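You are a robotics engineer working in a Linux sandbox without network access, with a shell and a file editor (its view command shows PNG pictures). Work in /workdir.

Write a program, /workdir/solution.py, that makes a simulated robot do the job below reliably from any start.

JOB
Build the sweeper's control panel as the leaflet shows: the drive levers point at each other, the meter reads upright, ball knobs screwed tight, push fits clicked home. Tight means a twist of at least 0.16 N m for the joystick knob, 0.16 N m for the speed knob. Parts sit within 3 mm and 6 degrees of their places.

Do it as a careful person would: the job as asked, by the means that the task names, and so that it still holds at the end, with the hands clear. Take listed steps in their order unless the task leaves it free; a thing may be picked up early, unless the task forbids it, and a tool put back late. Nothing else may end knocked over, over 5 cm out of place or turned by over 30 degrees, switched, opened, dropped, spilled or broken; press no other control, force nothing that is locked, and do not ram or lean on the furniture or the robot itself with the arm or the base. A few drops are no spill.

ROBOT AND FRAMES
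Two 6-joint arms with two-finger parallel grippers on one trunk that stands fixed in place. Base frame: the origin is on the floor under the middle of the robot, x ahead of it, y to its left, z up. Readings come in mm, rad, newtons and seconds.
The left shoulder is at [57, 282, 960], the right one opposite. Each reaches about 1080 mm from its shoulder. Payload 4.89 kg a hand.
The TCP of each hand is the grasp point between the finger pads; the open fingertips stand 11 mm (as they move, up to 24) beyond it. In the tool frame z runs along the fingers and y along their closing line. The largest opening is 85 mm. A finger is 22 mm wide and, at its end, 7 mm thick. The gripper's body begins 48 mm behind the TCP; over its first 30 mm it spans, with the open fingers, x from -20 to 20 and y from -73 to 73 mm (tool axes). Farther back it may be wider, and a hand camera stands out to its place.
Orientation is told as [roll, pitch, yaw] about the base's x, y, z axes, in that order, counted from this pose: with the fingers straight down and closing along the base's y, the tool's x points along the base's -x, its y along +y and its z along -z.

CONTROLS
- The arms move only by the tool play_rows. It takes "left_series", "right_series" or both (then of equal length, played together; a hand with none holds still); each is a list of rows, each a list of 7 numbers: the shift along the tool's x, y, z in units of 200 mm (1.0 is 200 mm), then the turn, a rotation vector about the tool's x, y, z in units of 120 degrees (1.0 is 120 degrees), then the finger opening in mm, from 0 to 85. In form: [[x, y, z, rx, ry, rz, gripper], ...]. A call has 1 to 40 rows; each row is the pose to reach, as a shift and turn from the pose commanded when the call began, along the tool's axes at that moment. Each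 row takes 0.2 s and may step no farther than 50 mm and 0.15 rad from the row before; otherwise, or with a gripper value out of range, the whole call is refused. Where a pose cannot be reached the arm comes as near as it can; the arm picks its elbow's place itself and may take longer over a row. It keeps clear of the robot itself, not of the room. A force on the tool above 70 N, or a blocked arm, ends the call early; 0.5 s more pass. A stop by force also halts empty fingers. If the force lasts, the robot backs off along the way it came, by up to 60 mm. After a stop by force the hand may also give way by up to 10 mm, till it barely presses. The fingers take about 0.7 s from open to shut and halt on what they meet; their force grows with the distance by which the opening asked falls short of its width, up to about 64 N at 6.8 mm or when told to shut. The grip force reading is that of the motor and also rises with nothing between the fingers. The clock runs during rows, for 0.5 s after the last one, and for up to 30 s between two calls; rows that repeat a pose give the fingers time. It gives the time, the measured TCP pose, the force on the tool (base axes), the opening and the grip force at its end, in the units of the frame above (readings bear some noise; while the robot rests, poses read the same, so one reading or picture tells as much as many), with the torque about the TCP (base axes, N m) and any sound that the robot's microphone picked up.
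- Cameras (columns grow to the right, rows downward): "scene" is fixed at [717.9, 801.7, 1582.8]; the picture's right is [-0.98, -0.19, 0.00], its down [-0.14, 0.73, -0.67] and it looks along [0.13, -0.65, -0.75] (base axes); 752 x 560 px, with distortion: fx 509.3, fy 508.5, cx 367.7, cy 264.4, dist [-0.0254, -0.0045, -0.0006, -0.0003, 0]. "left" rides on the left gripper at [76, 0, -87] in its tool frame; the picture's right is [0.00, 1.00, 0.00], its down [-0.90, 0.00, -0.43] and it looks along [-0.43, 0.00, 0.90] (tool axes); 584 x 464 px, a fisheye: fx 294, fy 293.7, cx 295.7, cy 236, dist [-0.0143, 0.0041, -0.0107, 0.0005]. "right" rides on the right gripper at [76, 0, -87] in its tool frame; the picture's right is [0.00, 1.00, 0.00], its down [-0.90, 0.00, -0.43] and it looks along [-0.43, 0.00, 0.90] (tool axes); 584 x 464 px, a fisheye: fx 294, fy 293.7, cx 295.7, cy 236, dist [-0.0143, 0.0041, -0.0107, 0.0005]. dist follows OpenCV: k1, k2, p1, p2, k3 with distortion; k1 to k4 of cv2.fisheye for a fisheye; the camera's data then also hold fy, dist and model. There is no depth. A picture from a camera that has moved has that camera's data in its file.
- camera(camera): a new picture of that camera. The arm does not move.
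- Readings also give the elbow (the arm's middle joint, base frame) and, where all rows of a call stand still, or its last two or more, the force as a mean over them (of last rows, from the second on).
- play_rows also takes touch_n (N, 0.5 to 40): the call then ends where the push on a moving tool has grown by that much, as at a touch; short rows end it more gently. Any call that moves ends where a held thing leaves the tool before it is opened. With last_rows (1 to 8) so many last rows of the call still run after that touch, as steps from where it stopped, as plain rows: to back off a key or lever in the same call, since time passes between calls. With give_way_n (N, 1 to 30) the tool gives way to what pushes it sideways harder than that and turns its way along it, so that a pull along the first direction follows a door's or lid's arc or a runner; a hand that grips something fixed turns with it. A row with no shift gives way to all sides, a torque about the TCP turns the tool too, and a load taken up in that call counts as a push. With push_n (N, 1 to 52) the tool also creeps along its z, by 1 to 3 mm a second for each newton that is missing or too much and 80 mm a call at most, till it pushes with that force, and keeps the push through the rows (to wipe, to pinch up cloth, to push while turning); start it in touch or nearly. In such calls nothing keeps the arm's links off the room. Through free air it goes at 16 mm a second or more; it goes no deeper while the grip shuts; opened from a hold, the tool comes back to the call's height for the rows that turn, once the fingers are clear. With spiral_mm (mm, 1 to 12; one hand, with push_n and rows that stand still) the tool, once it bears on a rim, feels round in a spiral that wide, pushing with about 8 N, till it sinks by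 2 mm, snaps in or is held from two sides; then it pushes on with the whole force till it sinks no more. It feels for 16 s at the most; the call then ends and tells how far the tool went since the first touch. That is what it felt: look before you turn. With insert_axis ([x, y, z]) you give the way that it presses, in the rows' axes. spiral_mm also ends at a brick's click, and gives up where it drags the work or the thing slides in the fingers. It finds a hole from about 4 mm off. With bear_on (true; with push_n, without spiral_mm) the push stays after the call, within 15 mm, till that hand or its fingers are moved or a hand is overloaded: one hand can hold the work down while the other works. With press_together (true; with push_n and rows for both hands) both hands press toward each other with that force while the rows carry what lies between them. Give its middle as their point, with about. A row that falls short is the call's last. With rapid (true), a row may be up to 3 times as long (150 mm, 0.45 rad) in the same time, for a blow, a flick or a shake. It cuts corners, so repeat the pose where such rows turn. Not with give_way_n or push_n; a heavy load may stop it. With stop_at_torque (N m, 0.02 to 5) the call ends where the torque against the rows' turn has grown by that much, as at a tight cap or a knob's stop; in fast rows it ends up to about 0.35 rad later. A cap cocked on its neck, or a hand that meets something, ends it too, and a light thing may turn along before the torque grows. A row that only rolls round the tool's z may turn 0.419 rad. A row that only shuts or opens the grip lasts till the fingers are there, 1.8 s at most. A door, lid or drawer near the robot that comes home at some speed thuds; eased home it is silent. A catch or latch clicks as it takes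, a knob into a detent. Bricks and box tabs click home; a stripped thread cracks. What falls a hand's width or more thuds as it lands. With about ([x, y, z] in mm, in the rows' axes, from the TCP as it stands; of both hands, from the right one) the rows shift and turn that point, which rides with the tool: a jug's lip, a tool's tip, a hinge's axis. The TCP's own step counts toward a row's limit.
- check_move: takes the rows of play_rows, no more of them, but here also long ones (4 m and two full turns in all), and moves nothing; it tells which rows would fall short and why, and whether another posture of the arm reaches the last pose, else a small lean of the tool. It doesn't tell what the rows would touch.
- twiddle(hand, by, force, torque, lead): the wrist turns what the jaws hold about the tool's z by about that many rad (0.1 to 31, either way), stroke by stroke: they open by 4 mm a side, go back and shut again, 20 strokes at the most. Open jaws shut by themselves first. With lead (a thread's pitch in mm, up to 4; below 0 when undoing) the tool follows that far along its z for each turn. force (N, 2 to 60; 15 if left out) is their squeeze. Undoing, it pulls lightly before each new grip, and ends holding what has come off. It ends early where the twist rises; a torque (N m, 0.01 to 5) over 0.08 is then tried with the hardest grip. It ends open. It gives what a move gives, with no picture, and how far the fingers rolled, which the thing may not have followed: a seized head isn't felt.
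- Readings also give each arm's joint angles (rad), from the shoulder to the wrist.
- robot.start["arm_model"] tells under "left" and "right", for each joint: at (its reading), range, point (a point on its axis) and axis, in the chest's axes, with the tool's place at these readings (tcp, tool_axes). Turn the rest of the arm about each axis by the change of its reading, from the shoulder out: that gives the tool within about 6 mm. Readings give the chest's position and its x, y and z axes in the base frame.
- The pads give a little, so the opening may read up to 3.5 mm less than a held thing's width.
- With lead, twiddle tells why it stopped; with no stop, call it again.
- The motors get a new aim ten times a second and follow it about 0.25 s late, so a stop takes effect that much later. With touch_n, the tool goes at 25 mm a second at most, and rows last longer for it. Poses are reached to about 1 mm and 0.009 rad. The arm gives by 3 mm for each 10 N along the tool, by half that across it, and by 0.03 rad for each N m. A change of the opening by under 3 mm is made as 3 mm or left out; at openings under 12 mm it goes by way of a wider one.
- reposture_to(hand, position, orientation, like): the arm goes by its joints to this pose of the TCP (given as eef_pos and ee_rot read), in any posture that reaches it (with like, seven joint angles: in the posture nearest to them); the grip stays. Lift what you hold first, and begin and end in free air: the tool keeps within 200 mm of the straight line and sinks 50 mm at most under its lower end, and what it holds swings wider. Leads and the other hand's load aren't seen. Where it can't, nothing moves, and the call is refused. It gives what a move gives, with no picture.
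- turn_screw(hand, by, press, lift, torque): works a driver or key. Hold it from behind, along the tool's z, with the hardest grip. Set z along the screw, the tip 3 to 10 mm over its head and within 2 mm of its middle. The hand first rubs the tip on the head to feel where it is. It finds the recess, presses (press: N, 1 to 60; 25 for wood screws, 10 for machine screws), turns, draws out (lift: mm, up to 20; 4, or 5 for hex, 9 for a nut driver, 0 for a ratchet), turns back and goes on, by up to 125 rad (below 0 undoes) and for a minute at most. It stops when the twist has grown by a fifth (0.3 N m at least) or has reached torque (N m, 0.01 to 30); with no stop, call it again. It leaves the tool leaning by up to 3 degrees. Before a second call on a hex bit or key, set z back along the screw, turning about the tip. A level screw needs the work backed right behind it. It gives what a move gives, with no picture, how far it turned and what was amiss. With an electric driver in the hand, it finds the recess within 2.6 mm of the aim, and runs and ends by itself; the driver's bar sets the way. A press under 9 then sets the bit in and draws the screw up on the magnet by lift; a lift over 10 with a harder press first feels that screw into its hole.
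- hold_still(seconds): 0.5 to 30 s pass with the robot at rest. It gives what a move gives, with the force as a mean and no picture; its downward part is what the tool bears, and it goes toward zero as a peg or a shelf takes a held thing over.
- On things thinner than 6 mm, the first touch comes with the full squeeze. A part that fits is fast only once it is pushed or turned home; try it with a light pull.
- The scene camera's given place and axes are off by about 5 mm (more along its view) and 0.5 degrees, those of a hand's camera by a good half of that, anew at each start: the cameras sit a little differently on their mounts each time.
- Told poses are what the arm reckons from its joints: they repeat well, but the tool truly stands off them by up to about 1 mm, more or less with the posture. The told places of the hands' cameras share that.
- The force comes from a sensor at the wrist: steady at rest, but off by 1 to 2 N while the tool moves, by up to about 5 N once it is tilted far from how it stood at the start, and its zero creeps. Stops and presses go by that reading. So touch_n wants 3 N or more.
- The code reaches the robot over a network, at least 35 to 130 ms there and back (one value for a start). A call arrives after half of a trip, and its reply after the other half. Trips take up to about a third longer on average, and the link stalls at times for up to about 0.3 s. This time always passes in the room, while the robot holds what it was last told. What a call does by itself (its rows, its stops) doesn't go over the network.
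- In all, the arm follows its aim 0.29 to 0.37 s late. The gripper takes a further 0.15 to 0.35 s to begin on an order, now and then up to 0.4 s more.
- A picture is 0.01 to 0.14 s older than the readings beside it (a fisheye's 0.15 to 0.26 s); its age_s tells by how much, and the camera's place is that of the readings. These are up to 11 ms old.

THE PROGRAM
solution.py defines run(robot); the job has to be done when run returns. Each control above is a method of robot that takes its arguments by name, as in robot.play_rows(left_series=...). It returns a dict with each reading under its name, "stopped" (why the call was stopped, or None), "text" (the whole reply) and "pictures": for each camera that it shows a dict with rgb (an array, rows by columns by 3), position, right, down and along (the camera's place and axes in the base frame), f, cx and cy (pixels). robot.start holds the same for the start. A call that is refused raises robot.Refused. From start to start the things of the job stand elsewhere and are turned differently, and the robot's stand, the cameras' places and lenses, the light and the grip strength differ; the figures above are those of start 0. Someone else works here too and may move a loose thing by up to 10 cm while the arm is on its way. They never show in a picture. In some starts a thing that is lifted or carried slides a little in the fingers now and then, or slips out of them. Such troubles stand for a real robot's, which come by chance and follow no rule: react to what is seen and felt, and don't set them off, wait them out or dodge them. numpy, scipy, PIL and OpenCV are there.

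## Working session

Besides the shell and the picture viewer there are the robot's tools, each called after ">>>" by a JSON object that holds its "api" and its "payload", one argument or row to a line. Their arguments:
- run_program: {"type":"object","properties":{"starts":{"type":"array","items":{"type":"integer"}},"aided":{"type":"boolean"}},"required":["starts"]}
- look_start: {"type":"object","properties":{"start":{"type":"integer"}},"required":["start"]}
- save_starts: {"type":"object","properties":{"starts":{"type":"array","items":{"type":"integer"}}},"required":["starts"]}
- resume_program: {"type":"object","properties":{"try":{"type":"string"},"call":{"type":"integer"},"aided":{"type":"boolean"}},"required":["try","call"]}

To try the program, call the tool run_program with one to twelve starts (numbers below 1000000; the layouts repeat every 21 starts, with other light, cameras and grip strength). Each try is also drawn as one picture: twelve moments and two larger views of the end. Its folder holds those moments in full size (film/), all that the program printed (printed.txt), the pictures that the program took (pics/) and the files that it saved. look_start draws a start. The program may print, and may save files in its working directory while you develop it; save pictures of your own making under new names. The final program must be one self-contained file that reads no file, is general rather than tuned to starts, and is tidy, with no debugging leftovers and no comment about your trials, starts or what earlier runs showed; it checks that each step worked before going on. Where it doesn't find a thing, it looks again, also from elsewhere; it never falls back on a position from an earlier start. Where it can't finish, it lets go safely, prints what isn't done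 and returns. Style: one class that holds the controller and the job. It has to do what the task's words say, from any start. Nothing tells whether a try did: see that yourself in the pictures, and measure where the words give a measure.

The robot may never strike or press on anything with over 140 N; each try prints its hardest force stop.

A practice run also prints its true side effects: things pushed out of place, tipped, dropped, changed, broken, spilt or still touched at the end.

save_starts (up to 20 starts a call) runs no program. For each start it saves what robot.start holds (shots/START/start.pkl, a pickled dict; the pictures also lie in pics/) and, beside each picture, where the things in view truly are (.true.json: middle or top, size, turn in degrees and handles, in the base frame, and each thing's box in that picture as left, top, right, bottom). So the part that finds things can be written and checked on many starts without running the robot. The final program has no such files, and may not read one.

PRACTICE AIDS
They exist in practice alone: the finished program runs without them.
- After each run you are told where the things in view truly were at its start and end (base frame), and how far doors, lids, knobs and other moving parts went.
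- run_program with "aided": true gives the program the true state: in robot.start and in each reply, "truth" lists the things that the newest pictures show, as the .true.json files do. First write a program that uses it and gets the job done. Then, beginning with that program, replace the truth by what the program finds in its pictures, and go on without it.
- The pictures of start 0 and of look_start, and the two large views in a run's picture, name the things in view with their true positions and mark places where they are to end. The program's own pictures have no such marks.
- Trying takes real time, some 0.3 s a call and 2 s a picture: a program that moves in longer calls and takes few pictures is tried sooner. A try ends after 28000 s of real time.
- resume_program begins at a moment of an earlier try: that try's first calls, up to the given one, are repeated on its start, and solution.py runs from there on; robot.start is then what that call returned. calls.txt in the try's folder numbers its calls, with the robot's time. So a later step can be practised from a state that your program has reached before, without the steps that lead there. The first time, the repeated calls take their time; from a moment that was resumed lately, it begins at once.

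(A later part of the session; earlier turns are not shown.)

```bash
cd /workdir/dev/src; cat 60_seeing.py
```

```text
    # ------------------------------------------------------------ seeing

    def look(self, hand):
        picture = self.robot.camera(camera=hand)["pictures"][hand]
        return make_view(picture, self.tool(hand), self.width(hand), self.mount[hand], self.white[hand])

    def look_from(self, hand, x, y, z, yaw=0.0, pitch=0.0):
        """Takes a picture with open fingers; y and yaw are counted toward the hand's own side."""
        self.travel(hand, self.within_reach(hand, tool_at((x, y * SIDE[hand], z), yaw * SIDE[hand], pitch)), 85)
        return self.look(hand)

    def viewpoints(self, hand, point, count=3, leans=(25, 35, 45, 55), distances=(230, 290, 360)):
        """Free poses from which a hand sees a point, from sides as different as can be had."""
        things, options, chosen = self.obstacles(hand), [], []
        for heading, lean, distance in product(range(-135, 136, 15), leans, distances):
            T = gazing(point, heading, lean, distance)
            if self.reaches(hand, T, 10) and clearance(self.hand_spheres(hand, T, 85), things) > 20:
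                cost = (lean - leans[0]) / 3 + (distance - distances[0]) / 6 + abs(heading) / 40
                options.append(Record(pose=T, sight=tool_at(point, heading, lean)[:3, 2], cost=cost, heading=heading))

        def merit(option):
            return min([np.degrees(np.arccos(min(1, option.sight @ other.sight))) for other in chosen] + [55]) - option.cost

        while options and len(chosen) < count:
            chosen.append(max(options, key=merit))
        return [option.pose for option in sorted(chosen, key=lambda option: option.heading)]

    def look_round(self, hand, point, **options):
        """Takes pictures of a point from several sides."""
        self.take_turn(hand)
        views = []
        for T in self.viewpoints(hand, point, **options):
            self.travel(hand, T, 85)
            views.append(self.look(hand))
        return views

    def find_panel(self, hand):
        """Finds the panel and, by turning over it, how the hand's camera sits."""
        for x, y, z in (830, 150, 950), (760, 60, 1020), (860, 250, 1020):
            views = [self.look_from(hand, x, y, z)]
            rough = spot_panel(views[0])
            self.white[hand] = panel_colour(views[0], rough)
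            balance(views[0], self.white[hand])
            if fit_mount(views, rough)[0].support > 0.6:
                self.panel[hand] = rough
                break
        else:
            raise Trouble("the panel is not to be seen")
        x, y = carry(rough, (-SIDE[hand] * 80, -10, 0))[:2] * (1, SIDE[hand])
        views += [self.look_from(hand, x - 20, y + 70, 950, -100), self.look_from(hand, x - 20, y + 70, 950, 90),
                  self.look_from(hand, x, y, 865)]
        fit, self.mount[hand] = fit_mount(views, rough)
        self.panel[hand] = fit.pose
        return views

    def blinds(self, hand, views, part, T=None):
        """For each view what could be taken for a part, or hide it at a pose; without one, wherever it lies."""
        things = [(PANEL_STEMS, self.panel[hand]), (PANEL_TOP, self.panel[hand]),
                  *((other.kind.body, self.pose_now(other)) for other in self.parts
                    if other is not part and other.state != "lost")]
        colours = {*part.kind.body.colours}
        colours |= {mark for mark, colour in (("hole", "black"), ("label", "white")) if colour in colours}

        def counts(view, piece, X):
            if piece.colour in (*colours, "hole", "label", "grey") or T is None:
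                return piece.colour in colours or piece.colour not in ("hole", "label", "grey")
            eye, middle = carry(inverse(X), [view.pose[:3, 3], carry(T, part.kind.body.middle)])
            return np.linalg.norm(piece.points - eye, axis=1).min() < np.linalg.norm(middle - eye)

        return [hidden_by(view, things, partial(counts, view)) for view in views]

    def pose_now(self, part):
        return self.tool(part.hand) @ part.in_hand if part.state == "held" else part.pose

    def middle_of(self, part):
        return carry(self.pose_now(part), part.kind.body.middle)

    @staticmethod
    def sightings(views, kind, low, high, count=4):
        """Where parts of a kind stand on the bench between two corners, each with its merit."""
        body, found = sunk(kind.body, kind.hidden), []
        yaws = np.radians(np.arange(-180, 0, 15)) if kind.fold and kind.name != "lock" else [-np.pi / 2]
        for rough in candidates(views, body, BENCH_Z + kind.foot, kind.level, yaws, low, high, count):
            fit = fit_pose(views, body, rough, freedoms(4, 4, tip=3 * (kind.foot > 0), yaw=6 * (len(yaws) > 1)))
            merit = fit.support * min(1, fit.seen / 25) * min(1, 0.45 + agreement(views, body, fit.pose))
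            found.append(Record(kind=kind, pose=fit.pose, merit=merit))
        return found

    def find_rack(self, hand, views):
        """Finds the rack on a hand's side by what stands in it."""
        rack = RACKS[hand]
        low, high = np.sort([(700, SIDE[hand] * -60), (1350, SIDE[hand] * 800)], axis=0)
        whole = sunk(group([(SHAPES[name], T) for name, T in rack.members]), 42)
        pair = group([(SHAPES[name], T) for name, T in rack.members[:2]])
        fits = [fit_pose(views, whole, rough, freedoms(6, 6, yaw=3), (12, 6, 3, 2), spacing=6.0) for rough in
                candidates(views, pair, BENCH_Z, rack.level, np.radians(np.arange(-135, -44, 3)), low, high, 4)]
        best = max(fits, key=lambda fit: fit.support * fit.seen, default=None)
        if best is None or best.support < 0.45:
            return False
        self.fixtures[hand] = rack.body, best.pose
        self.parts += [new_part(KINDS[name], best.pose @ T) for name, T in rack.members]
        return True

    def missing(self):
        """The kinds of loose parts that have not been found, once for each part."""
        names = [step.kind.name for step in LEAFLET]
        for part in self.parts:
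            names.remove(part.kind.name)
        return [KINDS[name] for name in names if name not in ("lever", "rest", "bar")]

    def find_loose(self, views):
        """Enters the missing parts that these pictures show; views has a list of them for each hand."""
        kinds, found = {kind.name: kind for kind in self.missing()}.values(), []
        for hand, some in views.items():
            things = [(PANEL_BOX, self.panel[hand])] + [(part.kind.body, self.pose_now(part)) for part in self.parts]
            masked = [Record(**{**vars(view), "blind": hidden_by(view, things)}) for view in some]
            low, high = np.sort([(580, SIDE[hand] * -100), (1150, SIDE[hand] * 720)], axis=0)
            found += [sighting for kind in kinds for sighting in self.sightings(masked, kind, low, high)]
        for sighting in sorted(found, key=lambda sighting: -sighting.merit):
            taken = any(gap(sighting.pose, part.pose)[0] < 22 for part in self.parts)
            if sighting.merit > 0.45 and not taken and any(kind is sighting.kind for kind in self.missing()):
                self.parts.append(new_part(sighting.kind, sighting.pose))
                self.note_block(self.parts[-1])

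    def note_block(self, part):
        """A key that stands upright on the bench stands in its block."""
        if part.kind.name == "key" and tilt_of(part.pose) < 12 and part.pose[2, 3] < BENCH_Z + 12:
            self.fixtures["key"] = KEY_BLOCK, upright(*part.pose[:2, 3], BENCH_Z, yaw_of(part.pose))
            part.slot = part.pose

    def survey(self):
        """Finds the panel, the racks and the loose parts."""
        views = {}
        for hand in HANDS:
            self.take_turn(hand)
            views[hand] = self.find_panel(hand)[:1]
            for spots in RACK_LOOKS[hand]:
                views[hand] += [self.look_from(hand, *spot) for spot in spots]
                if self.find_rack(hand, views[hand]):
                    break
            views[hand] = views[hand][1:] + [self.look_from(hand, *spot) for spot in BENCH_LOOKS[hand]]
        self.find_loose(views)
        for kind in self.missing():
            self.parts.append(new_part(kind, upright(*SEARCH_SPOTS[0])))
            self.parts[-1].state = "lost"

    def find_lying(self, hand, views, part, step, point, reach):
        """The best fit of a part that may lie in any way within reach of a point, also in its slot or its place."""
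        kind, panel, boxes = part.kind, self.panel[hand], self.boxes(hand)
        body = among(shining(kind.body), boxes)
        ground = relief(boxes, [(*carry(panel, (x, y, 0))[:2], radius) for x, y, radius in HOLES])
        rate_points, rate_poses = rater(views, self.blinds(hand, views, part), body, boxes, ground)
        low, high = np.maximum(point[:2] - reach, BENCH_CORNERS[0]), np.minimum(point[:2] + reach, BENCH_CORNERS[1])
        guesses = [(T, freedoms(1, 1, 4, 3, 4), 1.1) for T in [part.slot] * (kind.hidden > 0) + [
            shifted(T, UP * rise) for T in spun(panel @ step.place, 8 if kind.name == "meter" else 1)
            for rise in (0, step.depth / 2)] if gap(T, frame(point))[0] < reach + 100]
        for poses in search(body, rate_points, rate_poses, ground, low, high):
            guesses += [(T, freedoms(3, 3, 3, 8, 8), 1.0) for T in poses]
            guesses += [(resting_near(carry(poses[0], body.middle), lie, rate_poses, relief(boxes)),
                         freedoms(3, 3, 0.3, 1, 8), 1.2) for lie in lies(body)[:1 if kind.ball else None]]
        fits, reaches = [], (16, 12, 8) * kind.large + (6, 4, 3, 2)
        for T, freedom, odds in guesses:
            blinds = self.blinds(hand, views, part, T)
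            fit = fit_pose(views, body, T, freedom, reaches, blinds, spacing=3 + 3 * kind.large)
            colour = agreement(views, body, fit.pose, blinds)
            fit.merit = odds * fit.support * (0.3 + 0.7 * colour) * min(1, fit.seen / (35 + 0.45 * body.size))
            fits.append(fit)
        return max(fits, key=lambda fit: fit.merit)

    def seek(self, part, step):
        """Looks for a lost part where it was last, and then all over the bench."""
        kind, best, last = part.kind, Record(merit=0.0), self.middle_of(part)
        last[2] = min(last[2], PANEL_Z)
        for point in [last, *sorted(np.array(SEARCH_SPOTS, float), key=lambda spot: np.linalg.norm(spot - last))]:
            hand = self.hands_for(point)[0]
            views = self.look_round(hand, point)
            if len(views) < 2:
                continue
            fit = self.find_lying(hand, views, part, step, point, 160 + kind.body.size / 2)
            if fit.merit > 0.15 and (fit.merit < 0.6 or kind.ball):
                point = carry(fit.pose, kind.body.middle)
                hand, part.pose, part.state = self.hands_for(point)[0], fit.pose, "ready"
                try:
                    views = self.look_round(hand, point, **({} if kind.large else CLOSE_LOOKS)) or views
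                finally:
                    part.state = "lost"
                fit = self.find_lying(hand, views, part, step, point, 15 + kind.body.size / 2)
            if kind.ball:
                fit.pose = turned_to_hole(views, kind, carry(fit.pose, UP * kind.level))[0]
            best = max(best, fit, key=lambda found: found.merit)
            if best.merit > (0.25 if kind.name == "lock" else 0.38):
                break
        if best.merit < 0.2:
            part.setbacks += TRIES // 2
            raise Trouble("it is not to be found")
        if kind.name == "seal" and tilt_of(best.pose) > 120:
            best.pose = best.pose @ frame(UP * kind.body.high[2], FINGERS_DOWN)
        part.pose, part.state = best.pose, "ready"
        self.note_block(part)

    def measure(self, hand, part, views):
        """Fits a part whose pose is roughly known to the pictures."""
        kind, standing = part.kind, tilt_of(part.pose) < 12
        body, blinds = among(kind.body, self.boxes(hand)), self.blinds(hand, views, part, part.pose)
        freedom = freedoms(3, 3, tip=2 * (kind.foot > 0 and standing), yaw=4 * (kind.fold > 0 or not standing))
        pivot = carry(part.pose, (0, 0, kind.hidden) if standing else kind.body.middle)
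        fit = fit_pose(views, body, part.pose, freedom, (10, 5, 3, 2), blinds, pivot)
        if kind.name == "meter" and standing:
            fit = fit_pose(views, body, turned_to_mark(views[-1], fit.pose), freedom, (5, 3, 2), blinds, pivot)
        if kind.name == "lock" and standing:
            fit.pose = turned_to_slot(views[-1], fit.pose)
        fit.agreement = agreement(views, body, fit.pose, blinds)
        return fit

    def measure_in_hand(self, hand, views):
        """Fits the held part to pictures; it may have slid in the fingers or turned between them."""
        part, R = self.held[hand], self.tool(hand)[:3, :3]
        T = self.pose_now(part)
        pivot, blinds = carry(T, part.hold.point), self.blinds(hand, views, part, T)
        spin = T[:3, 0] if part.kind.name in ("rest", "bar") else T[:3, 2] * 2 * (part.kind.fold > 0)

        def guess(slid, tipped, shifts, turns, reach, doubt):
            freedom = np.block([[R * shifts, np.zeros((3, 4))], [np.zeros((3, 3)), R * turns, spin[:, None]]])
            start = nudged(T, np.r_[-slid * (UP - R[:, 1] * R[2, 1]), tipped * R[:, 1]], pivot)
            found = fit_pose(views, part.kind.body, start, freedom, (reach, reach // 2, 3, 2), blinds, pivot)
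            found.merit, found.moved = found.support - doubt * (1 if found.seen > 25 else 9), doubt > 0
            return found

        firm, loose = ((1.5, 0.7, 1.0), (0.5, 1.0, 0.5), 10), ((4, 0.5, 4), (0.5, 8, 0.5), 20)
        fits = [guess(0, 0, *firm, 0), guess(4.5, 0, *firm, 0.12), guess(9, 0, *firm, 0.18), guess(0, 0, *loose, 0.3)]
        if len(views) > 1:
            fits += [guess(slid, tipped, (4, 1, 4), (2, 6, 2), 10, 0.01) for slid in (0, 8, 16) for tipped in range(-24, 25, 8)]
        fit = max(fits, key=lambda found: found.merit)
        if part.kind.name == "lock" and R[:, 2] @ T[:3, 2] < -0.9:
            fit.pose = turned_to_slot(views[0], fit.pose)
        return fit

    def side_views(self, hand):
        """A picture of what a hand holds, taken by the other hand if that has room for it."""
        other, point = OTHER[hand], self.middle_of(self.held[hand])
        mine = self.hand_spheres(hand, self.tool(hand), self.width(hand))
        for lean, heading, distance in product((60, 50), (50, 65, 80), (360, 430)):
            T = gazing(point, SIDE[hand] * heading, lean, distance)
            spheres = self.hand_spheres(other, T, 85)
            apart = np.linalg.norm(spheres[:, None, :3] - mine[:, :3], axis=2) - spheres[:, 3:] - mine[:, 3]
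            if self.reaches(other, T, 10) and apart.min() > 70 and clearance(spheres, self.obstacles(other)) > 20:
                self.travel(other, T, 85)
                view = self.look(other)
                self.park(other)
                view.pose = self.panel[hand] @ inverse(self.panel[other]) @ view.pose
                for hull in gripper_hulls(self.width(hand)):
                    draw_hull(view.blind, view, carry(self.tool(hand), hull))
                view.blind = cv2.dilate(view.blind, np.ones((5, 5), np.uint8))
                return [view]
        return []

    def measure_panel(self, hand, view, near):
        """Fits the panel to a picture; the result is at its best near the given point."""
        things = [(PANEL_STEMS, self.panel[hand])] + [(part.kind.body, self.pose_now(part)) for part in self.parts
                                                      if part.state != "lost"]
        return fit_pose([view], PANEL_TOP, self.panel[hand], freedoms(1.5, 1.5, yaw=0.3), (5, 3, 2),
                        [hidden_by(view, things)], near, 4.0)

    def drift(self, hand, view, near):
        """The small move that takes a place on the panel to where a picture shows it."""
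        fit = self.measure_panel(hand, view, near)
        return fit.pose @ inverse(self.panel[hand]) if fit.support > 0.4 else np.eye(4)
```

```bash
cd /workdir/dev/src; cat 70_job.py; cd ..; cat h_dev.py h_exp3.py h_drop.py mock.py
```

```text
    # ------------------------------------------------------------ handling

    def park(self, hand):
        T = tool_at((540, 520 * SIDE[hand], 1050))
        if gap(self.tool(hand), T)[0] > 20:
            self.travel(hand, T, 85)

    def take_turn(self, hand):
        """Gets the other hand out of the way."""
        self.park(OTHER[hand])

    @staticmethod
    def hands_for(point):
        return HANDS if point[1] > 0 else HANDS[::-1]

    def pick_up(self, part, step):
        """Takes a part by a hold that suits where it goes; returns the plan."""
        for _ in range(3):
            plan = self.plan_for(part, step)
            hand, hold = plan.hand, plan.hold
            standoff = self.standoff(part.kind, hold)
            self.take_turn(hand)
            part.shunned.append(part.pose @ hold.pose)
            self.travel(hand, backed(part.pose @ hold.pose, standoff), hold.width + PICK_SLACK)
            fit = self.measure(hand, part, [self.look(hand)])
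            if fit.support < (0.25 if fit.agreement > 0.85 else 0.4) and fit.seen > 15:
                raise Trouble("it is not where it was")
            part.shunned.pop()
            distance, angle = gap(fit.pose, part.pose)
            part.pose = fit.pose
            if distance < 6 and angle < 10 and self.reaches(hand, part.pose @ hold.pose, 0):
                break
        if gap(part.pose, part.slot)[0] < 8:
            part.slot = part.pose
        T, rise, squash = part.pose @ hold.pose, self.way_out(part), 6 * part.kind.soft
        part.shunned.append(T)
        self.settle(hand, backed(T, standoff), 1.5)
        if not self.slide(hand, T):
            raise Trouble("the fingers met something on their way to it")
        self.settle(hand, T, 0.8)
        self.grip(hand, hold.width - 9 - squash)
        if not self.gripping(hand) or not -6 - 1.5 * squash < self.width(hand) - hold.width < 3.5:
            raise Trouble(f"the fingers closed to {self.width(hand):.0f} mm on it")
        part.shunned.pop()
        part.hand, part.hold, self.held[hand] = hand, hold, part
        part.state, part.in_hand = "held", inverse(self.tool(hand)) @ part.pose
        part.in_hand[1, 3] -= carry(part.in_hand, hold.point)[1]
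        plan.stuck = not any(self.slide(hand, shifted(T, UP * rise), 20.0) for _ in range(2))
        return plan

    def let_go(self, hand, state):
        part = self.held[hand]
        part.pose, part.state, self.held[hand] = self.pose_now(part), state, None
        self.grip(hand, part.hold.width + DROP_SLACK)
        self.withdraw(hand, self.standoff(part.kind, part.hold))

    def withdraw(self, hand, distance):
        self.slide(hand, self.within_reach(hand, backed(self.tool(hand), distance)), 12.0)

    def lower(self, hand, distance, touch):
        self.slide(hand, shifted(self.tool(hand), -UP * distance), touch)

    def hover(self, hand, spot):
        """The tool pose in which the held part hangs over a place."""
        part = self.held[hand]
        return shifted(spot.pose, UP * (spot.depth + 12 + 8 * part.kind.large)) @ inverse(part.in_hand)

    def aim(self, hand, spot, doubtful):
        """Brings the held part over a place and looks at both; returns the place as seen from there."""
        part = self.held[hand]
        self.travel(hand, self.within_reach(hand, self.hover(hand, spot)))
        views = [self.look(hand)]
        fit = self.measure_in_hand(hand, views)
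        if part.kind.large and spot.depth and (doubtful or fit.moved or fit.support < 0.75):
            fit = self.measure_in_hand(hand, views + self.side_views(hand))
        if fit.support > 0.4 and not part.kind.soft:
            part.in_hand = inverse(self.tool(hand)) @ fit.pose
        if spot.final:
            return Record(**{**vars(spot), "pose": self.drift(hand, views[0], spot.pose[:3, 3]) @ spot.pose})
        return spot

    def insert(self, hand, spot):
        """Lowers the held part into a place, feeling for it where it bears on a rim; tells whether it went in."""
        part = self.held[hand]

        def short():
            return self.pose_now(part)[2, 3] - spot.pose[2, 3] - spot.rest

        enough = min((spot.depth - spot.rest) / 2, 6 + spot.free) if spot.depth else 12
        T = spot.pose @ inverse(part.in_hand)
        self.follow(hand, [shifted(T, UP * (spot.depth + 6))])
        self.slide(hand, shifted(T, UP * (spot.rest - 6)), 5.0 if spot.depth else 3.5)
        spirals = 0
        while short() > enough:
            before = short()
            self.lower(hand, before + 6, 9.0)
            if short() > max(before - 1.5, enough):
                if spirals == 2:
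                    return False
                spirals += 1
                self.play(hand, [self.tool(hand)] * 3, push_n=10, spiral_mm=2 + 2 * spirals,
                          insert_axis=[float(x) for x in -self.tool(hand)[2, :3]])
        if spot.depth or short() > 2:
            self.lower(hand, short() + 6, 8.0 if spot.depth else 3.5)
        return True

    def put(self, hand, spot, doubtful=False):
        """Brings the held part into a place and keeps hold of it; returns the place as it was seen."""
        for attempt in range(3):
            seen = self.aim(hand, spot, doubtful or attempt > 0)
            if self.insert(hand, seen):
                return seen
            self.slide(hand, self.hover(hand, seen), 20.0)
        raise Trouble("it does not go in")

    def set_aside(self, hand):
        """Sets the held part down on the bench, or back into its block, and lets go of it."""
        part = self.held[hand]
        hold, twist = Record(**{**vars(part.hold), "pose": inverse(part.in_hand)}), self.twist_and_spare(hand, self.tool(hand))[0]
        for places in (self.slots(part) if part.kind.hidden else [], self.stands(part),
                       self.lays(part, hold, self.free_spots(part))):
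            spot = self.choose_place(hand, part, part.hold, places, np.degrees(twist))[1]
            if spot is not None:
                if self.insert(hand, self.aim(hand, spot, True)):
                    self.let_go(hand, "lost")
                    return
                self.slide(hand, self.hover(hand, spot), 20.0)

    def release(self, hand):
        """Lowers the held part till it bears on something, and lets go of it."""
        self.lower(hand, 200, 4.0)
        self.let_go(hand, "lost")

    def back_off(self, hand):
        if self.opening[hand] < 85:
            self.grip(hand, max(self.opening[hand], self.width(hand) + DROP_SLACK * self.gripping(hand)))
            self.withdraw(hand, 35)

    def clear_up(self):
        """After a trouble, sets down what is held and draws the hands back."""
        for hand in HANDS:
            for action in self.set_aside, self.release:
                if self.held[hand] is not None:
                    self.attempt(action, hand)
            self.attempt(self.back_off, hand)

    def attempt(self, action, *arguments):
        """Runs an action; returns what kept it from its end, or None."""
        try:
            action(*arguments)
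        except (Trouble, self.robot.Refused, ValueError, IndexError) as trouble:
            return trouble
        return None

    # ------------------------------------------------------------ fitting

    def press_on(self, part):
        """Presses a part home with the fingertips; tells whether it clicked."""
        for hand, press in product(self.hands_for(part.pose[:3, 3]), sorted(part.kind.presses, key=lambda press: press.cost)):
            T = part.pose @ press.pose
            if (all(self.reaches(hand, shifted(T, UP * z)) for z in (-16, 20))
                    and abs(self.twist_and_spare(hand, T)[0]) < 1.7
                    and clearance(self.hand_spheres(hand, T, press.width), self.obstacles(hand, part)) > 3):
                self.take_turn(hand)
                self.travel(hand, shifted(T, UP * 20))
                self.grip(hand, press.width)
                self.slide(hand, shifted(T, -UP * 6), 4.0)
                clicked = self.push(hand, 52, 8.0)
                self.slide(hand, shifted(T, UP * 25), 12.0)
                return clicked
        return False

    def screw_tight(self, hand):
        """Turns a knob down its thread till the twist has risen; tells whether it has."""
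        for _ in range(5):
            stopped = self.call("twiddle", hand=hand, by=31, force=25, torque=KNOB_TWIST, lead=1.25)["stopped"]
            if stopped:
                return "torque asked for" in stopped
        return False

    def fasten(self, hand, step):
        """Screws or pushes the held part home; tells whether that worked."""
        if step.fastening == "screw":
            return self.screw_tight(hand)
        if step.fastening == "click":
            return self.push(hand, 46, 1.0)
        if not step.free:
            self.push(hand, 12, 8.0)
        return True

    def inspect(self, hand, part, view):
        """Fits a part that should sit at its place to a picture."""
        body = among(part.kind.body, self.boxes(hand))
        fit = fit_pose([view], body, part.pose, freedoms(1, 1, 4, 1, 2 * (part.kind.fold > 0)), (10, 5, 3, 2),
                       self.blinds(hand, [view], part, part.pose))
        fit.pose = inverse(self.drift(hand, view, part.pose[:3, 3])) @ fit.pose
        return fit

    def sits(self, hand, T, step, slack=0.0):
        """Whether a pose is that of a step's place."""
        for goal in self.goals(hand, step):
            off = inverse(goal.pose) @ T
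            turned = gap(goal.pose, T)[1] if step.kind.fold else tilt_of(off)
            if np.hypot(*off[:2, 3]) < 3 + slack and abs(off[2, 3]) < 3 + slack and turned < 5 + slack:
                return True
        return False

    def install(self, part, step, plan):
        """Puts the held part into its place, makes it fast and checks that."""
        hand = plan.hand
        if plan.stuck:
            spot = min(self.goals(hand, step), key=lambda goal: gap(goal.pose, part.pose)[1])
        else:
            spot = self.put(hand, plan.place, tilt_of(part.pose) > 6)
        fast = self.fasten(hand, step)
        self.let_go(hand, "ready")
        part.pose = spot.pose
        if step.fastening != "click" or not self.clicked():
            fit = self.inspect(hand, part, self.look(hand))
            if (step.fastening != "click" or part.kind.large) and (
                    fit.support < 0.5 or not self.sits(hand, fit.pose, step, 0.5 if fast else 4)):
                raise Trouble("it does not sit in its place")
        if not (self.press_on(part) if step.fastening == "click" and not self.clicked() else fast or self.clicked()):
            raise Trouble("it is not fast")
        part.state = "fitted"

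    def advance(self, part, step):
        """Takes a part up once, and fits it or leaves it in a better pose for that."""
        if part.state == "lost":
            self.seek(part, step)
            if step.fastening == "plain" and self.sits(self.hands_for(part.pose[:3, 3])[0], part.pose, step, -0.5):
                part.state = "fitted"
                return
        plan = self.pick_up(part, step)
        if plan.stuck and not self.sits(plan.hand, part.pose, step, step.depth):
            part.shunned.append(part.pose @ plan.hold.pose)
            self.let_go(plan.hand, "lost")
            raise Trouble("it is stuck")
        if plan.place.final or plan.stuck:
            self.install(part, step, plan)
        else:
            seen = self.put(plan.hand, plan.place, True)
            self.let_go(plan.hand, "ready" if tilt_of(seen.pose) < 5 else "lost")
            part.pose = seen.pose

    def do_step(self, step):
        """Does one step of the leaflet, taking a part up again as often as that needs."""
        self.sounds, trouble = "", None
        free = [part for part in self.parts if part.kind is step.kind and part.state != "fitted"]
        if not free:
            raise Trouble("it is not to be found")
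        free.sort(key=lambda part: part.slot[0, 3])
        for _ in range(TRIES):
            part = min(free, key=lambda part: part.setbacks // 3)
            if part.setbacks >= TRIES:
                break
            trouble = self.attempt(self.advance, part, step)
            if trouble is not None:
                print(f"{step.name}: {trouble}")
                self.clear_up()
                part.state, part.setbacks = "lost", part.setbacks + 1
                if step.fastening == "click" and self.clicked():
                    part.state, part.pose = "fitted", self.panel[HANDS[0]] @ step.place
            if part.state == "fitted":
                part.step = step
                return
        raise Trouble(trouble or "it does not come into a pose to be fitted from")

    def review(self):
        """Looks at the seals again, which only lie in their places, and fits anew what has been moved."""
        for part in [part for part in self.parts if part.kind.name == "seal"]:
            hand = self.hands_for(part.pose[:3, 3])[0]
            views = self.look_round(hand, self.middle_of(part), count=2, leans=(15, 25, 35), distances=(200, 260, 320))
            fit = max((self.inspect(hand, part, view) for view in views), key=lambda fit: fit.support * fit.seen)
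            if fit.support < 0.5 or not self.sits(hand, fit.pose, part.step, -0.8):
                part.state = "lost"
                self.do_step(part.step)

    def clicked(self):
        return "snap" in self.sounds

    def build(self):
        """Does the whole job, as far as it goes, and leaves the hands clear."""
        left = list(LEAFLET)
        trouble = self.attempt(self.survey)
        while left and trouble is None:
            trouble = self.attempt(self.do_step, left[0])
            if trouble is None and left.pop(0).name in REVIEW_AFTER:
                trouble = self.attempt(self.review)
        for hand in HANDS:
            self.attempt(self.park, hand)
        undone = [step.name for step in LEAFLET if not any(part.step is step and part.state == "fitted" for part in self.parts)]
        print(f"Not done: {', '.join(undone)} ({trouble})" if undone else "The panel is built.")


def run(robot):
    PanelBuilder(robot).build()
import pickle, traceback, time
np.set_printoptions(precision=1,suppress=True,linewidth=200)
def show(T): return np.r_[T[:3,3],np.degrees(yaw_of(T)),tilt_of(T)].round(1)
def rel(A,B):
    D=inverse(A)@B; return np.r_[D[:3,3],np.degrees(rotvec_of(D))].round(1)
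LOG=open('log.txt','w')
def log(*a):
    import re
    LOG.write(re.sub(r' +',' ',' '.join(map(str,a))).replace('[ ','[').replace('. ',' ').replace('.]',']')+'\n'); LOG.flush()
class Dev(PanelBuilder):
    tag=''; n=0; calls=0; loud=False; fits=[]; goal=None; marks=[]
    def mark(self,m): self.marks.append(m)
    def look(self,hand):
        cam=self.robot.camera; got={}
        class R:
            def camera(_,camera): got.update(cam(camera=camera)); return got
        real,self.robot=self.robot,R()
        try: v=super().look(hand)
        finally: self.robot=real
        self.n+=1; self.calls+=1; v.n=self.n; v.truth=self.truth=got.get('truth')
        pickle.dump(dict(truth=v.truth,hand=hand,tag=self.tag,raw=v.raw,told=v.told,dist=v.dist,focal=v.focal,centre=v.centre,tool=v.tool,width=self.width(hand),mount=self.mount[hand],white=self.white[hand],panel=self.panel[hand],
            fixtures={k:T for k,(_,T) in self.fixtures.items()},call=self.calls,parts=[(p.kind.name,self.pose_now(p),p.state) for p in self.parts]),open(f'v{self.n:03d}.pkl','wb'))
        return v
    def note(self,what,name,f,T0,more=''):
        log(f' {what} v{self.n} d={rel(T0,f.pose)} n{f.seen} s {f.support:.2f}',f'a {f.agreement:.2f}' if hasattr(f,'agreement') else '',more)
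        self.fits.append((what,name,self.n,f.pose,T0)); pickle.dump(self.fits,open('fits.pkl','wb'))
    def measure(self,hand,part,views,*a,**k):
        f=super().measure(hand,part,views,*a,**k); self.note('measure',part.kind.name,f,part.pose); return f
    def inspect(self,hand,part,view):
        f=super().inspect(hand,part,view); G=min(self.goals(hand,part.step or [q for q in LEAFLET if q.name==self.tag][0]),key=lambda g:gap(g.pose,f.pose)[1])
        self.note('after',part.kind.name,f,G.pose); return f
    def measure_in_hand(self,hand,views):
        T=self.pose_now(self.held[hand]); f=super().measure_in_hand(hand,views)
        if len(views)>1: self.mark('side')
        self.note('inhand',self.held[hand].kind.name,f,T,f'w {self.width(hand)} tilt {180-tilt_of(views[0].tool):.0f} views {len(views)}'+(' MOVED' if f.moved else '')); return f
    def attempt(self,action,*a):
        t=super().attempt(action,*a)
        if t is not None:
            log(' TROUBLE',action.__name__,repr(t))
            if not isinstance(t,Trouble): log(''.join(traceback.format_tb(t.__traceback__)[-4:])); self.mark('EXC')
        return t
    def plan_for(self,part,step):
        t=time.process_time(); p=super().plan_for(part,step); self.goal=None; T=part.pose@p.hold.pose
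        log(f' plan {p.hand} part {show(part.pose)} tool {T[:3,3]} z {T[:3,2]*10} w{p.hold.width} pt{p.hold.point} -> {"GOAL" if p.place.final else "via"} {show(p.place.pose)} depth {p.place.depth} cost {p.cost:.0f} cpu {time.process_time()-t:.1f}')
        if not p.place.final: self.mark('via')
        return p
    def find_lying(self,hand,views,part,step,point,reach):
        t=time.process_time(); f=super().find_lying(hand,views,part,step,point,reach)
        log(f' lying v{[v.n for v in views]} at {point} reach {reach:.0f}: {show(f.pose)} mid {carry(f.pose,part.kind.body.middle)} merit {f.merit:.2f} s {f.support:.2f} n{f.seen} cpu {time.process_time()-t:.0f}')
        self.fits.append(('lying',part.kind.name,[v.n for v in views],f.pose,(point,reach,step.name,part.slot))); pickle.dump(self.fits,open('fits.pkl','wb'))
        return f
    def seek(self,part,step):
        self.mark('seek'); self.goal=None; log(' seek',self.calls); super().seek(part,step); log(' found',show(part.pose))
    def measure_panel(self,hand,view,near):
        f=super().measure_panel(hand,view,near); P=self.panel[hand]; d=carry(inverse(P),carry(f.pose@inverse(P),near))-carry(inverse(P),near)
        if np.abs(d).max()>1.2 or f.support<0.6: log(f' panel d={d} yaw {rel(P,f.pose)[5]} n{f.seen} s {f.support:.2f}')
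        return f
    def insert(self,hand,spot):
        self.goal=spot.pose; return super().insert(hand,spot)
    def aim(self,hand,spot,doubtful):
        if self.drops.get(self.tag): self.drop=self.drops[self.tag].pop(0)
        return super().aim(hand,spot,doubtful)
    drops={}
    def push(self,hand,*a):
        self.peak=0; r=super().push(hand,*a); self.mark(f'p{self.peak:.0f}'); log(' push',a,round(self.peak)); return r
    def press_on(self,part):
        self.mark('T'); log(' thumb'); return super().press_on(part)
    drop=None
    def follow(self,hand,path,opening=None,rest=1):
        if self.drop is not None and self.held[hand] is not None:
            rows,last=[],self.tool(hand)
            for T in path: rows+=self.line(last,T,25.0); last=T
            k=int(self.drop*len(rows)); self.drop=None; first=max(k-2,0)
            if first: super().follow(hand,rows[:first],rest=0)
            self.open_from=k-first; self.mark('forced'); rows=rows[first:k+4]
            self.play(hand,self.line(self.tool(hand),rows[0],48.0)+rows[1:]+rows[-1:]*2)
        super().follow(hand,path,opening,rest)
    open_from=None
    def call(self,control,**a):
        if self.open_from is not None:
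            h='left' if 'left_series' in a else 'right'; self.opening[h]=min(85,self.width(h)+16+10*self.held[h].kind.soft)
            for row in a[h+'_series'][self.open_from:]: row[6]=self.opening[h]
            self.open_from=None
        r=super().call(control,**a); self.calls+=1
        extra=[l.split('; the commanded')[0].replace('the force on the tool changed by as much as was asked','touch').replace('it sank and bears again, or is held from two sides','sank').replace(' hand)',')').replace('tool went since the first touch','went').replace('stopped in row','row') for l in r['text'].splitlines() if not l.startswith(('left_','right_','chest','time')) and 'joints allow' not in l and 'stops so far' not in l]
        h=a.get('hand') or ('left' if 'left_series' in a else 'right'); opts=' '.join(f'{k[:5]}={v:.3g}' for k,v in a.items() if np.isscalar(v) and k!='hand')
        self.peak=max(getattr(self,'peak',0),self.force(h)[2])
        if 'spiral_mm' in a: self.mark('sp')
        for key,m in (('snap','!'),('thud','THUD'),('limit','70N'),('left the tool','DROP'),('crack','CRACK')):
            if key in ' '.join(extra): self.mark(m)
        if extra or self.loud:
            where=rel(self.goal,self.pose_now(self.held[h])) if self.held[h] and self.goal is not None else self.tool(h)[:3,3]
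            log(f' [{self.calls} {r["time"]:.0f}s] {control[:4]} {opts} {where} F {self.force(h)} w {self.width(h)} g {r[h+"_grip_force"]}',' | '.join(extra))
        return r
def setup(b,robot): pass
def run(robot):
    b=Dev(robot); out=[]; setup(b,robot)
    b.survey()
    for h in HANDS: log(h,show(b.panel[h]),b.mount[h])
    lost=[p.kind.name for p in b.parts if p.state=='lost']
    if lost: out.append('MISSING '+str(lost))
    for st in LEAFLET:
        b.tag=st.name; b.marks=[]; b.goal=None; log('==',st.name,b.calls,round(b.state['time']))
        t=b.attempt(b.do_step,st)
        if t: b.mark(f'<FAILED {t}>')
        if st.name in REVIEW_AFTER:
            log('== review'); b.mark('R'); t=b.attempt(b.review)
            if t: b.mark(f'<REVIEW {t}>')
        out.append(st.kind.name+':'+''.join(b.marks))
    for h in HANDS:
        b.take_turn(h); b.tag='end'; P=b.panel[h]; x,y=carry(P,(-SIDE[h]*230,-10,0))[:2]; b.look_from(h,x-30,y*SIDE[h],1000); b.park(h)
    log('##',' '.join(out)); print(' '.join(out))

def setup(b,robot):
    rng=np.random.default_rng(int(abs(sum(robot.start['right_eef_pos']))*10)+SALT)
    w=np.array([WEIGHT.get(s.kind.name,1.0) for s in LEAFLET])
    b.drops={LEAFLET[i].name:[rng.random()**1.2] for i in rng.choice(len(LEAFLET),NDROP,replace=False,p=w/w.sum())}
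    log('drops',b.drops)
SALT=0; NDROP=5; WEIGHT=dict(rest=2,speed=0.7,joystick=0.7,seal=0.6)
import sys,os,pickle,time
os.makedirs('/tmp/mock',exist_ok=True); os.chdir('/tmp/mock'); sys.path.insert(0,'/workdir/dev')
exec(open('/workdir/solution.py').read())
import dv
TR=pickle.load(open('/workdir/dev/truth21.pkl','rb'))
class Fake:
    class Refused(Exception): pass
    def __init__(s):
        s.start=dict(dv._st); s.st={k:v for k,v in s.start.items() if k not in('pictures','arm_model')}; s.st['text']=''; s.b=None; s.plan=None
    def camera(s,camera):
        p=dict(dv._st['pictures'][camera]); T=s.b.tool(camera)@dv.MOUNT
        p.update(position=T[:3,3],right=T[:3,0],down=T[:3,1],along=T[:3,2]); return dict(pictures={camera:p})
    def twiddle(s,**a): return dict(s.st,stopped='the twist at the wrist rose to the torque asked for',text='')
    def play_rows(s,**a):
        h='left' if 'left_series' in a else 'right'; rows=np.array(a[h+'_series']); b=s.b; stopped=None; text=''
        assert len(rows)<=40; prev=np.eye(4); T0=b.tool(h)
        for r in rows:
            S=frame(r[:3]*200,turn(r[3:6]*np.radians(120))); d,an=gap(prev,S); assert d<=50 and an<=8.59,(d,an); prev=S
        T=T0@S; part=b.held[h]; s.st['time']+=0.2*len(rows)+.6
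        if part is not None and b.goal is not None and 'touch_n' in a:
            z=(T@part.in_hand)[2,3]-b.goal[2,3]-s.plan.place.rest
            if z<0: T=shifted(T,-UP*z); stopped='touch'
        if part is not None and len(rows)==4 and part.kind.name not in('outlet','bar') or len(rows)==4 and part is None: text='heard: snap'
        s.st[h+'_eef_pos']=T[:3,3]; s.st[h+'_ee_rot']=Rotation.from_matrix(T[:3,:3]@FINGERS_DOWN).as_euler('xyz')
        w=rows[-1,6]; g=0
        if part is not None and w<part.hold.width+5: w,g=part.hold.width,30
        elif part is not None: pass
        elif s.plan is not None and w<s.plan.hold.width-1 and not b.goal is not None: w,g=s.plan.hold.width,30
        s.st[h+'_gripper_width']=w; s.st[h+'_grip_force']=g
        return dict(s.st,stopped=stopped,text=text)
    def step(s): return [q for q in LEAFLET if q.name==s.b.tag][0]
class Mock(Dev):
    def __init__(b,robot): super().__init__(robot); robot.b=b
    def survey(b):
        T=TR[N]; p=[t for t in T if t['name']=='control panel'][0]; P=upright(*p['centre'][:2],790,np.radians(p['yaw'])); b.panel={h:P for h in HANDS}
        for t in T:
            if t['name'] in dv.NAMES:
                k,X=dv.true_pose(t)
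                b.parts.append(new_part(KINDS[k],X if KINDS[k].fold else upright(*X[:3,3])))
        for i,k in enumerate(b.missing()): b.parts.append(new_part(k,upright(650+75*i,-640,750,-1.3)))
        for h,k in zip(HANDS,('lever','bar')):
            X=min([q.pose for q in b.parts if q.kind.name==k],key=lambda X:X[0,3]); b.fixtures[h]=RACKS[h].body,upright(*X[:2,3],750,yaw_of(X))
        K=[q.pose for q in b.parts if q.kind.name=='key'][0]; b.fixtures['key']=KEY_BLOCK,upright(*K[:2,3],750,yaw_of(K))
    def plan_for(b,*a,**k): b.robot.plan=super().plan_for(*a,**k); return b.robot.plan
    def measure(b,hand,part,views):
        f=super().measure(hand,part,views); f.pose=part.pose; f.support=.9; return f
    def measure_in_hand(b,hand,view):
        f=super().measure_in_hand(hand,view); f.pose=b.pose_now(b.held[hand]); return f
    def inspect(b,hand,part,view):
        f=super().inspect(hand,part,view); f.pose=part.pose; f.support=.9; return f
    def measure_panel(b,hand,view,near):
        f=super().measure_panel(hand,view,near); f.pose=b.panel[hand]; f.support=.9; return f
Dev=Mock
for N in map(int,sys.argv[1:]):
    t=time.time(); r=Fake(); run(r); print(N,'sim',round(r.st['time']),'cpu',round(time.time()-t),flush=True)
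```

```bash
cd /workdir/dev/src; cat 45_finding.py 47_searching.py
```

```text
def templates(body, yaw, step):
    """For each colour of a shape as seen from above a kernel that rewards it inside and blames it round about."""
    reach = step * np.ceil(np.hypot(*np.abs(body.points[:, :2]).max(0)) / step + 5)
    grid = flat_grid(0, (-reach, -reach), (reach + 1, reach + 1), step)
    local, eye = carry(upright(0, 0, 0, -yaw), grid), UP * 1e4
    near = ((local[..., :2] >= body.low[:2]) & (local[..., :2] <= body.high[:2])).all(-1)
    hit = np.full(near.shape, -1)
    hit[near] = first_hit(body, eye, unit(local[near] - eye))[0]
    kernels = {}
    for colour in set(body.colours[hit[hit >= 0]]) - set(UNSEEN):
        inside = (body.colours[hit] == colour).astype(np.uint8)
        if inside.sum() * step ** 2 > 60:
            around = cv2.dilate(inside, np.ones((9, 9), np.uint8)) - cv2.dilate(inside, np.ones((3, 3), np.uint8))
            kernels[colour] = (inside / inside.sum() - 0.7 * around / around.sum()).astype(np.float32)
    return kernels


def candidates(views, body, foot, level, yaws, low, high, count):
    """The likeliest poses of an upright shape between two corners; level is the height of its outline."""
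    step = 2.0
    grid = flat_grid(foot + level, low, high, step)
    pixels = [in_pixels(view, grid) for view in views]
    seen = [shown(view.blind, where) for view, where in zip(views, pixels)]
    maps = {colour: sum(sample(likeness(view, colour), where) * ok for view, where, ok in zip(views, pixels, seen))
            / (sum(seen) + 0.05).astype(np.float32) for colour in set(body.colours[:-1]) - set(UNSEEN)}
    scores = np.array([np.mean([cv2.filter2D(maps[colour], -1, kernel, borderType=cv2.BORDER_CONSTANT)
                                for colour, kernel in templates(body, yaw, step).items()], axis=0) for yaw in yaws])
    best, found = scores.max(0), []
    while len(found) < count and best.max() > 0.12:
        i, j = np.unravel_index(best.argmax(), best.shape)
        found.append(upright(*grid[i, j, :2], foot, yaws[scores[:, i, j].argmax()]))
        local = carry(inverse(found[-1]), grid)[..., :2]
        best[(np.abs(local) < np.minimum((body.high - body.low)[:2] / 2 + 6, 30)).all(-1)] = 0
    return found


def agreement(views, body, T, blinds=None):
    """How well a shape's colours match those of the pictures, from 0 to 1."""
    totals = {}
    for view, blind in zip(views, blinds or [view.blind for view in views]):
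        eye = carry(inverse(T), view.pose[:3, 3])
        rays = unit(body.samples - eye)
        hit, depth = first_hit(body, eye, rays)
        pixels = in_pixels(view, carry(T, body.samples))
        ok = in_sight(view, body, T, blind, body.samples)
        for colour in set(body.colours[hit[ok & (hit >= 0)]]) - set(UNSEEN):
            totals.setdefault(colour, []).extend(sample(likeness(view, colour), pixels[ok & (body.colours[hit] == colour)]))
    means = [np.mean(values) for values in totals.values() if len(values) > 5]
    return float(np.mean(means)) if means else 0.0


def top_of(view, T, height, radius):
    """Points of a disc on a part's top, in its frame, and the pixels that show them."""
    points = flat_grid(height, (-radius, -radius), (radius, radius), 0.4).reshape(-1, 3)
    points = points[np.linalg.norm(points[:, :2], axis=1) < radius]
    pixels = in_pixels(view, carry(T, points))
    seen = shown(view.blind, pixels)
    return points[seen, :2], pixels[seen]


def turned_to_slot(view, T):
    """The key switch's pose with x along its dark slot."""
    points, pixels = top_of(view, T, 31, 8)
    if len(points) < 1000:
        return T
    light = sample(view.rgb, pixels).mean(1)
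    dark = np.clip(0.7 * np.median(light) - light, 1e-9, None)
    (a, b), (_, c) = np.cov(points.T, aweights=dark)
    return T @ upright(0, 0, 0, np.arctan2(2 * b, a - c) / 2)


def turned_to_mark(view, T):
    """The meter's pose with y toward its red mark."""
    points, pixels = top_of(view, T, 33.3, 27)
    red = points[sample(view.tint[..., 1], pixels) > 0.13] if len(points) else []
    if len(red) < 20:
        return T
    x, y = np.median(red, axis=0)
    return T @ upright(0, 0, 0, np.arctan2(-x, y))




def standing_out(view, blind, boxes):
    """For each pixel how much it differs from the face of the box, or the bench, on which it lies; from 0 to 1."""
    faces, odd = np.zeros(blind.shape, np.uint8), np.zeros(blind.shape, np.float32)
    for number, (body, T) in enumerate(boxes):
        for side, corners in enumerate((body.points, body.points[body.points[:, 2] == body.high[2]])):
            draw_hull(faces, view, carry(T, corners), 1 + 2 * number + side)
    for face in np.unique(faces):
        inside = cv2.erode((faces == face).astype(np.uint8), np.ones((5, 5), np.uint8)) > blind
        if inside.sum() > 100:
            off = view.tint - np.median(view.tint[inside], axis=0)
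            for slack in (0.6, 0.3):
                weight = (inside * np.exp(-((off / (slack, 0.03, 0.03)) ** 2).sum(-1))).astype(np.float32)[..., None]
                off = view.tint - cv2.blur(view.tint * weight, (71, 71)) / (cv2.blur(weight, (71, 71))[..., None] + 1e-6)
            odd[inside] = 1 - np.exp(-((off[inside] / (0.22, 0.02, 0.02)) ** 2).sum(-1))
    return odd


def evidence(view, blind, colours, boxes):
    """For each colour a map of how much each pixel speaks for it or against it; then the same under the boxes' tops."""
    odd, lid = standing_out(view, blind, boxes) if set(colours) & set(FAINT) else 1, np.zeros_like(blind)
    for body, T in boxes:
        draw_hull(lid, view, carry(T, body.points[body.points[:, 2] == body.high[2]]))
    maps = [(likeness(view, colour) * (odd if colour in FAINT else 1) - 0.35) * (1 - blind) for colour in colours]
    maps = [cv2.GaussianBlur(one.astype(np.float32), (0, 0), 1.5) for one in maps]
    return maps + [one * (1 - lid) for one in maps]


def relief(boxes, holes=()):
    """A function that tells the height of the bench and of the boxes on it under points."""
    heights = np.full((2000, 1600), BENCH_Z, np.float32)
    for body, T in boxes:
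        corners = carry(T, body.points)
        cv2.fillConvexPoly(heights, cv2.convexHull(np.int32(corners[:, :2] + (0, 1000))), corners[:, 2].max())
    for x, y, radius in holes:
        cv2.circle(heights, (round(x), round(y) + 1000), round(radius + 2), BENCH_Z, -1)
    return lambda points: sample(heights, np.round(points[..., :2]) + (0, 1000))


def rater(views, blinds, body, boxes, ground):
    """Functions that rate points, and poses of a shape, by the colours that the pictures show there."""
    skin, (height, width) = patches(body), blinds[0].shape
    colours, layer = np.unique(skin.colours, return_inverse=True)
    maps = [evidence(view, blind, colours, boxes) for view, blind in zip(views, blinds)]
    stacks = [np.vstack(some) for some in maps]

    def rate_points(points):
        return sum(sample(np.max(some[:len(colours)], axis=0), in_pixels(view, points)) for view, some in zip(views, maps))

    def rate_poses(R, p, every=1):
        points, total = skin.points[::every] @ R.transpose(0, 2, 1) + p[:, None], 0
        first_row = (layer[::every] + len(colours) * (points[..., 2] < PANEL_Z - 9)) * height
        for view, stack in zip(views, stacks):
            facing = unit(((view.pose[:3, 3] - p)[:, None] @ R)[:, 0] - body.middle) @ skin.normals[::every].T
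            pixels = in_pixels(view, points).clip(0, (width - 1, height - 1))
            pixels[..., 1] += first_row
            total = total + (sample(stack, pixels) * facing.clip(0)).mean(1)
        over = points[..., 2] - ground(points)
        return total - (over.min(1) - 3).clip(0) / (5 * body.size) - (-over - 2).clip(0, 10).mean(1) / 12

    return rate_points, rate_poses


def search(body, rate_points, rate_poses, ground, low, high):
    """The likeliest poses of a shape that lies in any way between two corners, as a list for each likely spot.

    Random poses are bettered by random changes, each on its own, and the worst are given up as this goes on.
    """
    chance, extent = np.random.default_rng(0), body.high - body.low
    leeway = np.minimum(30 / np.sqrt(extent @ extent - extent ** 2), 0.45)

    def anywhere(number):
        return body.samples[chance.integers(len(body.samples), size=number), :, None]

    def best(score, count):
        """The best poses, but not too many from one spot."""
        order = np.argsort(-score)[:1500]
        middles = R[order] @ body.middle + p[order]
        near = np.tril(np.linalg.norm(middles[:, None] - middles, axis=2) < min(0.7 * body.size, 50))
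        crowd = (0.5 * near.sum(1) + (near & (R[order, :, 2] @ R[order, :, 2].T > 0.85)).sum(1)) * 0.4 / count
        return order[np.argsort(crowd - score[order])[:count]]

    level, rises = flat_grid(0, low, high, 4.0).reshape(-1, 3), np.arange(4, min(body.size, 110), 6)
    grid = np.vstack([level + UP * (ground(level)[:, None] + rise) for rise in rises])
    weight = np.exp(rate_points(grid) / 0.25 - rises.repeat(len(level)) / 40)
    R = Rotation.from_quat(chance.normal(size=(10000, 4))).as_matrix()
    p = grid[chance.choice(len(grid), len(R), p=weight / weight.sum())] - (R @ anywhere(len(R)))[..., 0]
    keep = best(rate_poses(R, p, 3), 200)
    for stride, left in zip(np.geomspace(1, 0.15, 36), np.geomspace(200, 14, 36).astype(int)):
        tries = 6 * (600 // len(keep))
        R, p, number = R[keep].repeat(tries, 0), p[keep].repeat(tries, 0), len(keep) * tries
        reach = stride * chance.lognormal(0, 0.8, (number, 1)) * (np.arange(number) % tries > 0)[:, None]
        spin = chance.normal(size=(number, 3)) * (chance.random((number, 3)) < 0.5) * reach * leeway
        spin[1::6] = np.eye(3)[chance.integers(3, size=number // 6)] * chance.uniform(-np.pi, np.pi, (number // 6, 1))
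        shift = chance.normal(size=(number, 3)) * (chance.random((number, 3)) < 0.4) * reach * 7
        turned, pivot = R @ turn(spin), anywhere(number)
        R, p = turned, p + (R @ (pivot + shift[..., None]) - turned @ pivot)[..., 0]
        middles = (R @ body.middle + p)[:, :2]
        outside = np.abs(middles - middles.clip(low, high)).sum(1)
        score = (rate_poses(R, p, 1 + (stride > 0.4)) - outside / 100).reshape(-1, tries)
        winners = score.argmax(1) + tries * np.arange(len(score))
        R, p = R[winners], p[winners]
        keep = best(score.max(1), left)
    spots = []
    for T in map(frame, p[keep], R[keep]):
        for poses in spots:
            if np.linalg.norm(carry(T, body.middle) - carry(poses[0], body.middle)) < min(0.7 * body.size, 50):
                poses += [T] * (len(poses) < 4 and all(unlike(body, T, other) for other in poses))
                break
        else:
            spots.append([T])
    return spots[:3]


def unlike(body, A, B):
    """Whether two poses of a shape differ in more than a turn that leaves it as it looks."""
    return (distance_to(body, carry(inverse(A) @ B, body.skin)).max() > 3.5
            or (A[:3, 2] @ B[:3, 2] < 0.5 and len(set(body.colours)) > 2))


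def resting_near(point, lie, rate_poses, ground):
    """The likeliest pose of a shape that rests in this way near a point."""
    poses = np.array([upright(*(point[:2] + shift), ground(point[None])[0], yaw) @ lie
                      for shift in product(range(-6, 7, 3), repeat=2) for yaw in np.radians(np.arange(0, 360, 10))])
    return poses[rate_poses(poses[:, :3, :3], poses[:, :3, 3]).argmax()]


def turned_to_hole(views, kind, middle):
    """A ball knob's pose by the dark spot of its hole; where none shows, the knob rests on it."""
    height, radius = kind.level, kind.body.high[0]
    poses = [lying(down, kind.level * UP) for down in unit(np.random.default_rng(0).normal(size=(1500, 3)))]
    poses = [shifted(T, middle - carry(T, height * UP)) for T in poses]
    contrast, weight = np.zeros(len(poses)), np.full(len(poses), 0.3)
    for view in views:
        pixels = [in_pixels(view, [carry(T, ring(r, np.zeros(3), sides=10)) for T in poses]) for r in (1.5, radius / 2.6)]
        bore, rim = (sample(view.tint[..., 0], some) for some in pixels)
        facing = -np.array([T[:3, 2] for T in poses]) @ unit(view.pose[:3, 3] - middle)
        share = (facing - 0.25).clip(0) * shown(view.blind, pixels[1]).all(1)
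        contrast, weight = contrast + share * (np.percentile(rim, 25, axis=1) - bore.mean(1)), weight + share
    found = poses[(contrast / weight).argmax()]
    return (found if (contrast / weight).max() > 0.15 else upright(*(middle - height * UP))), (contrast / weight).max()
```

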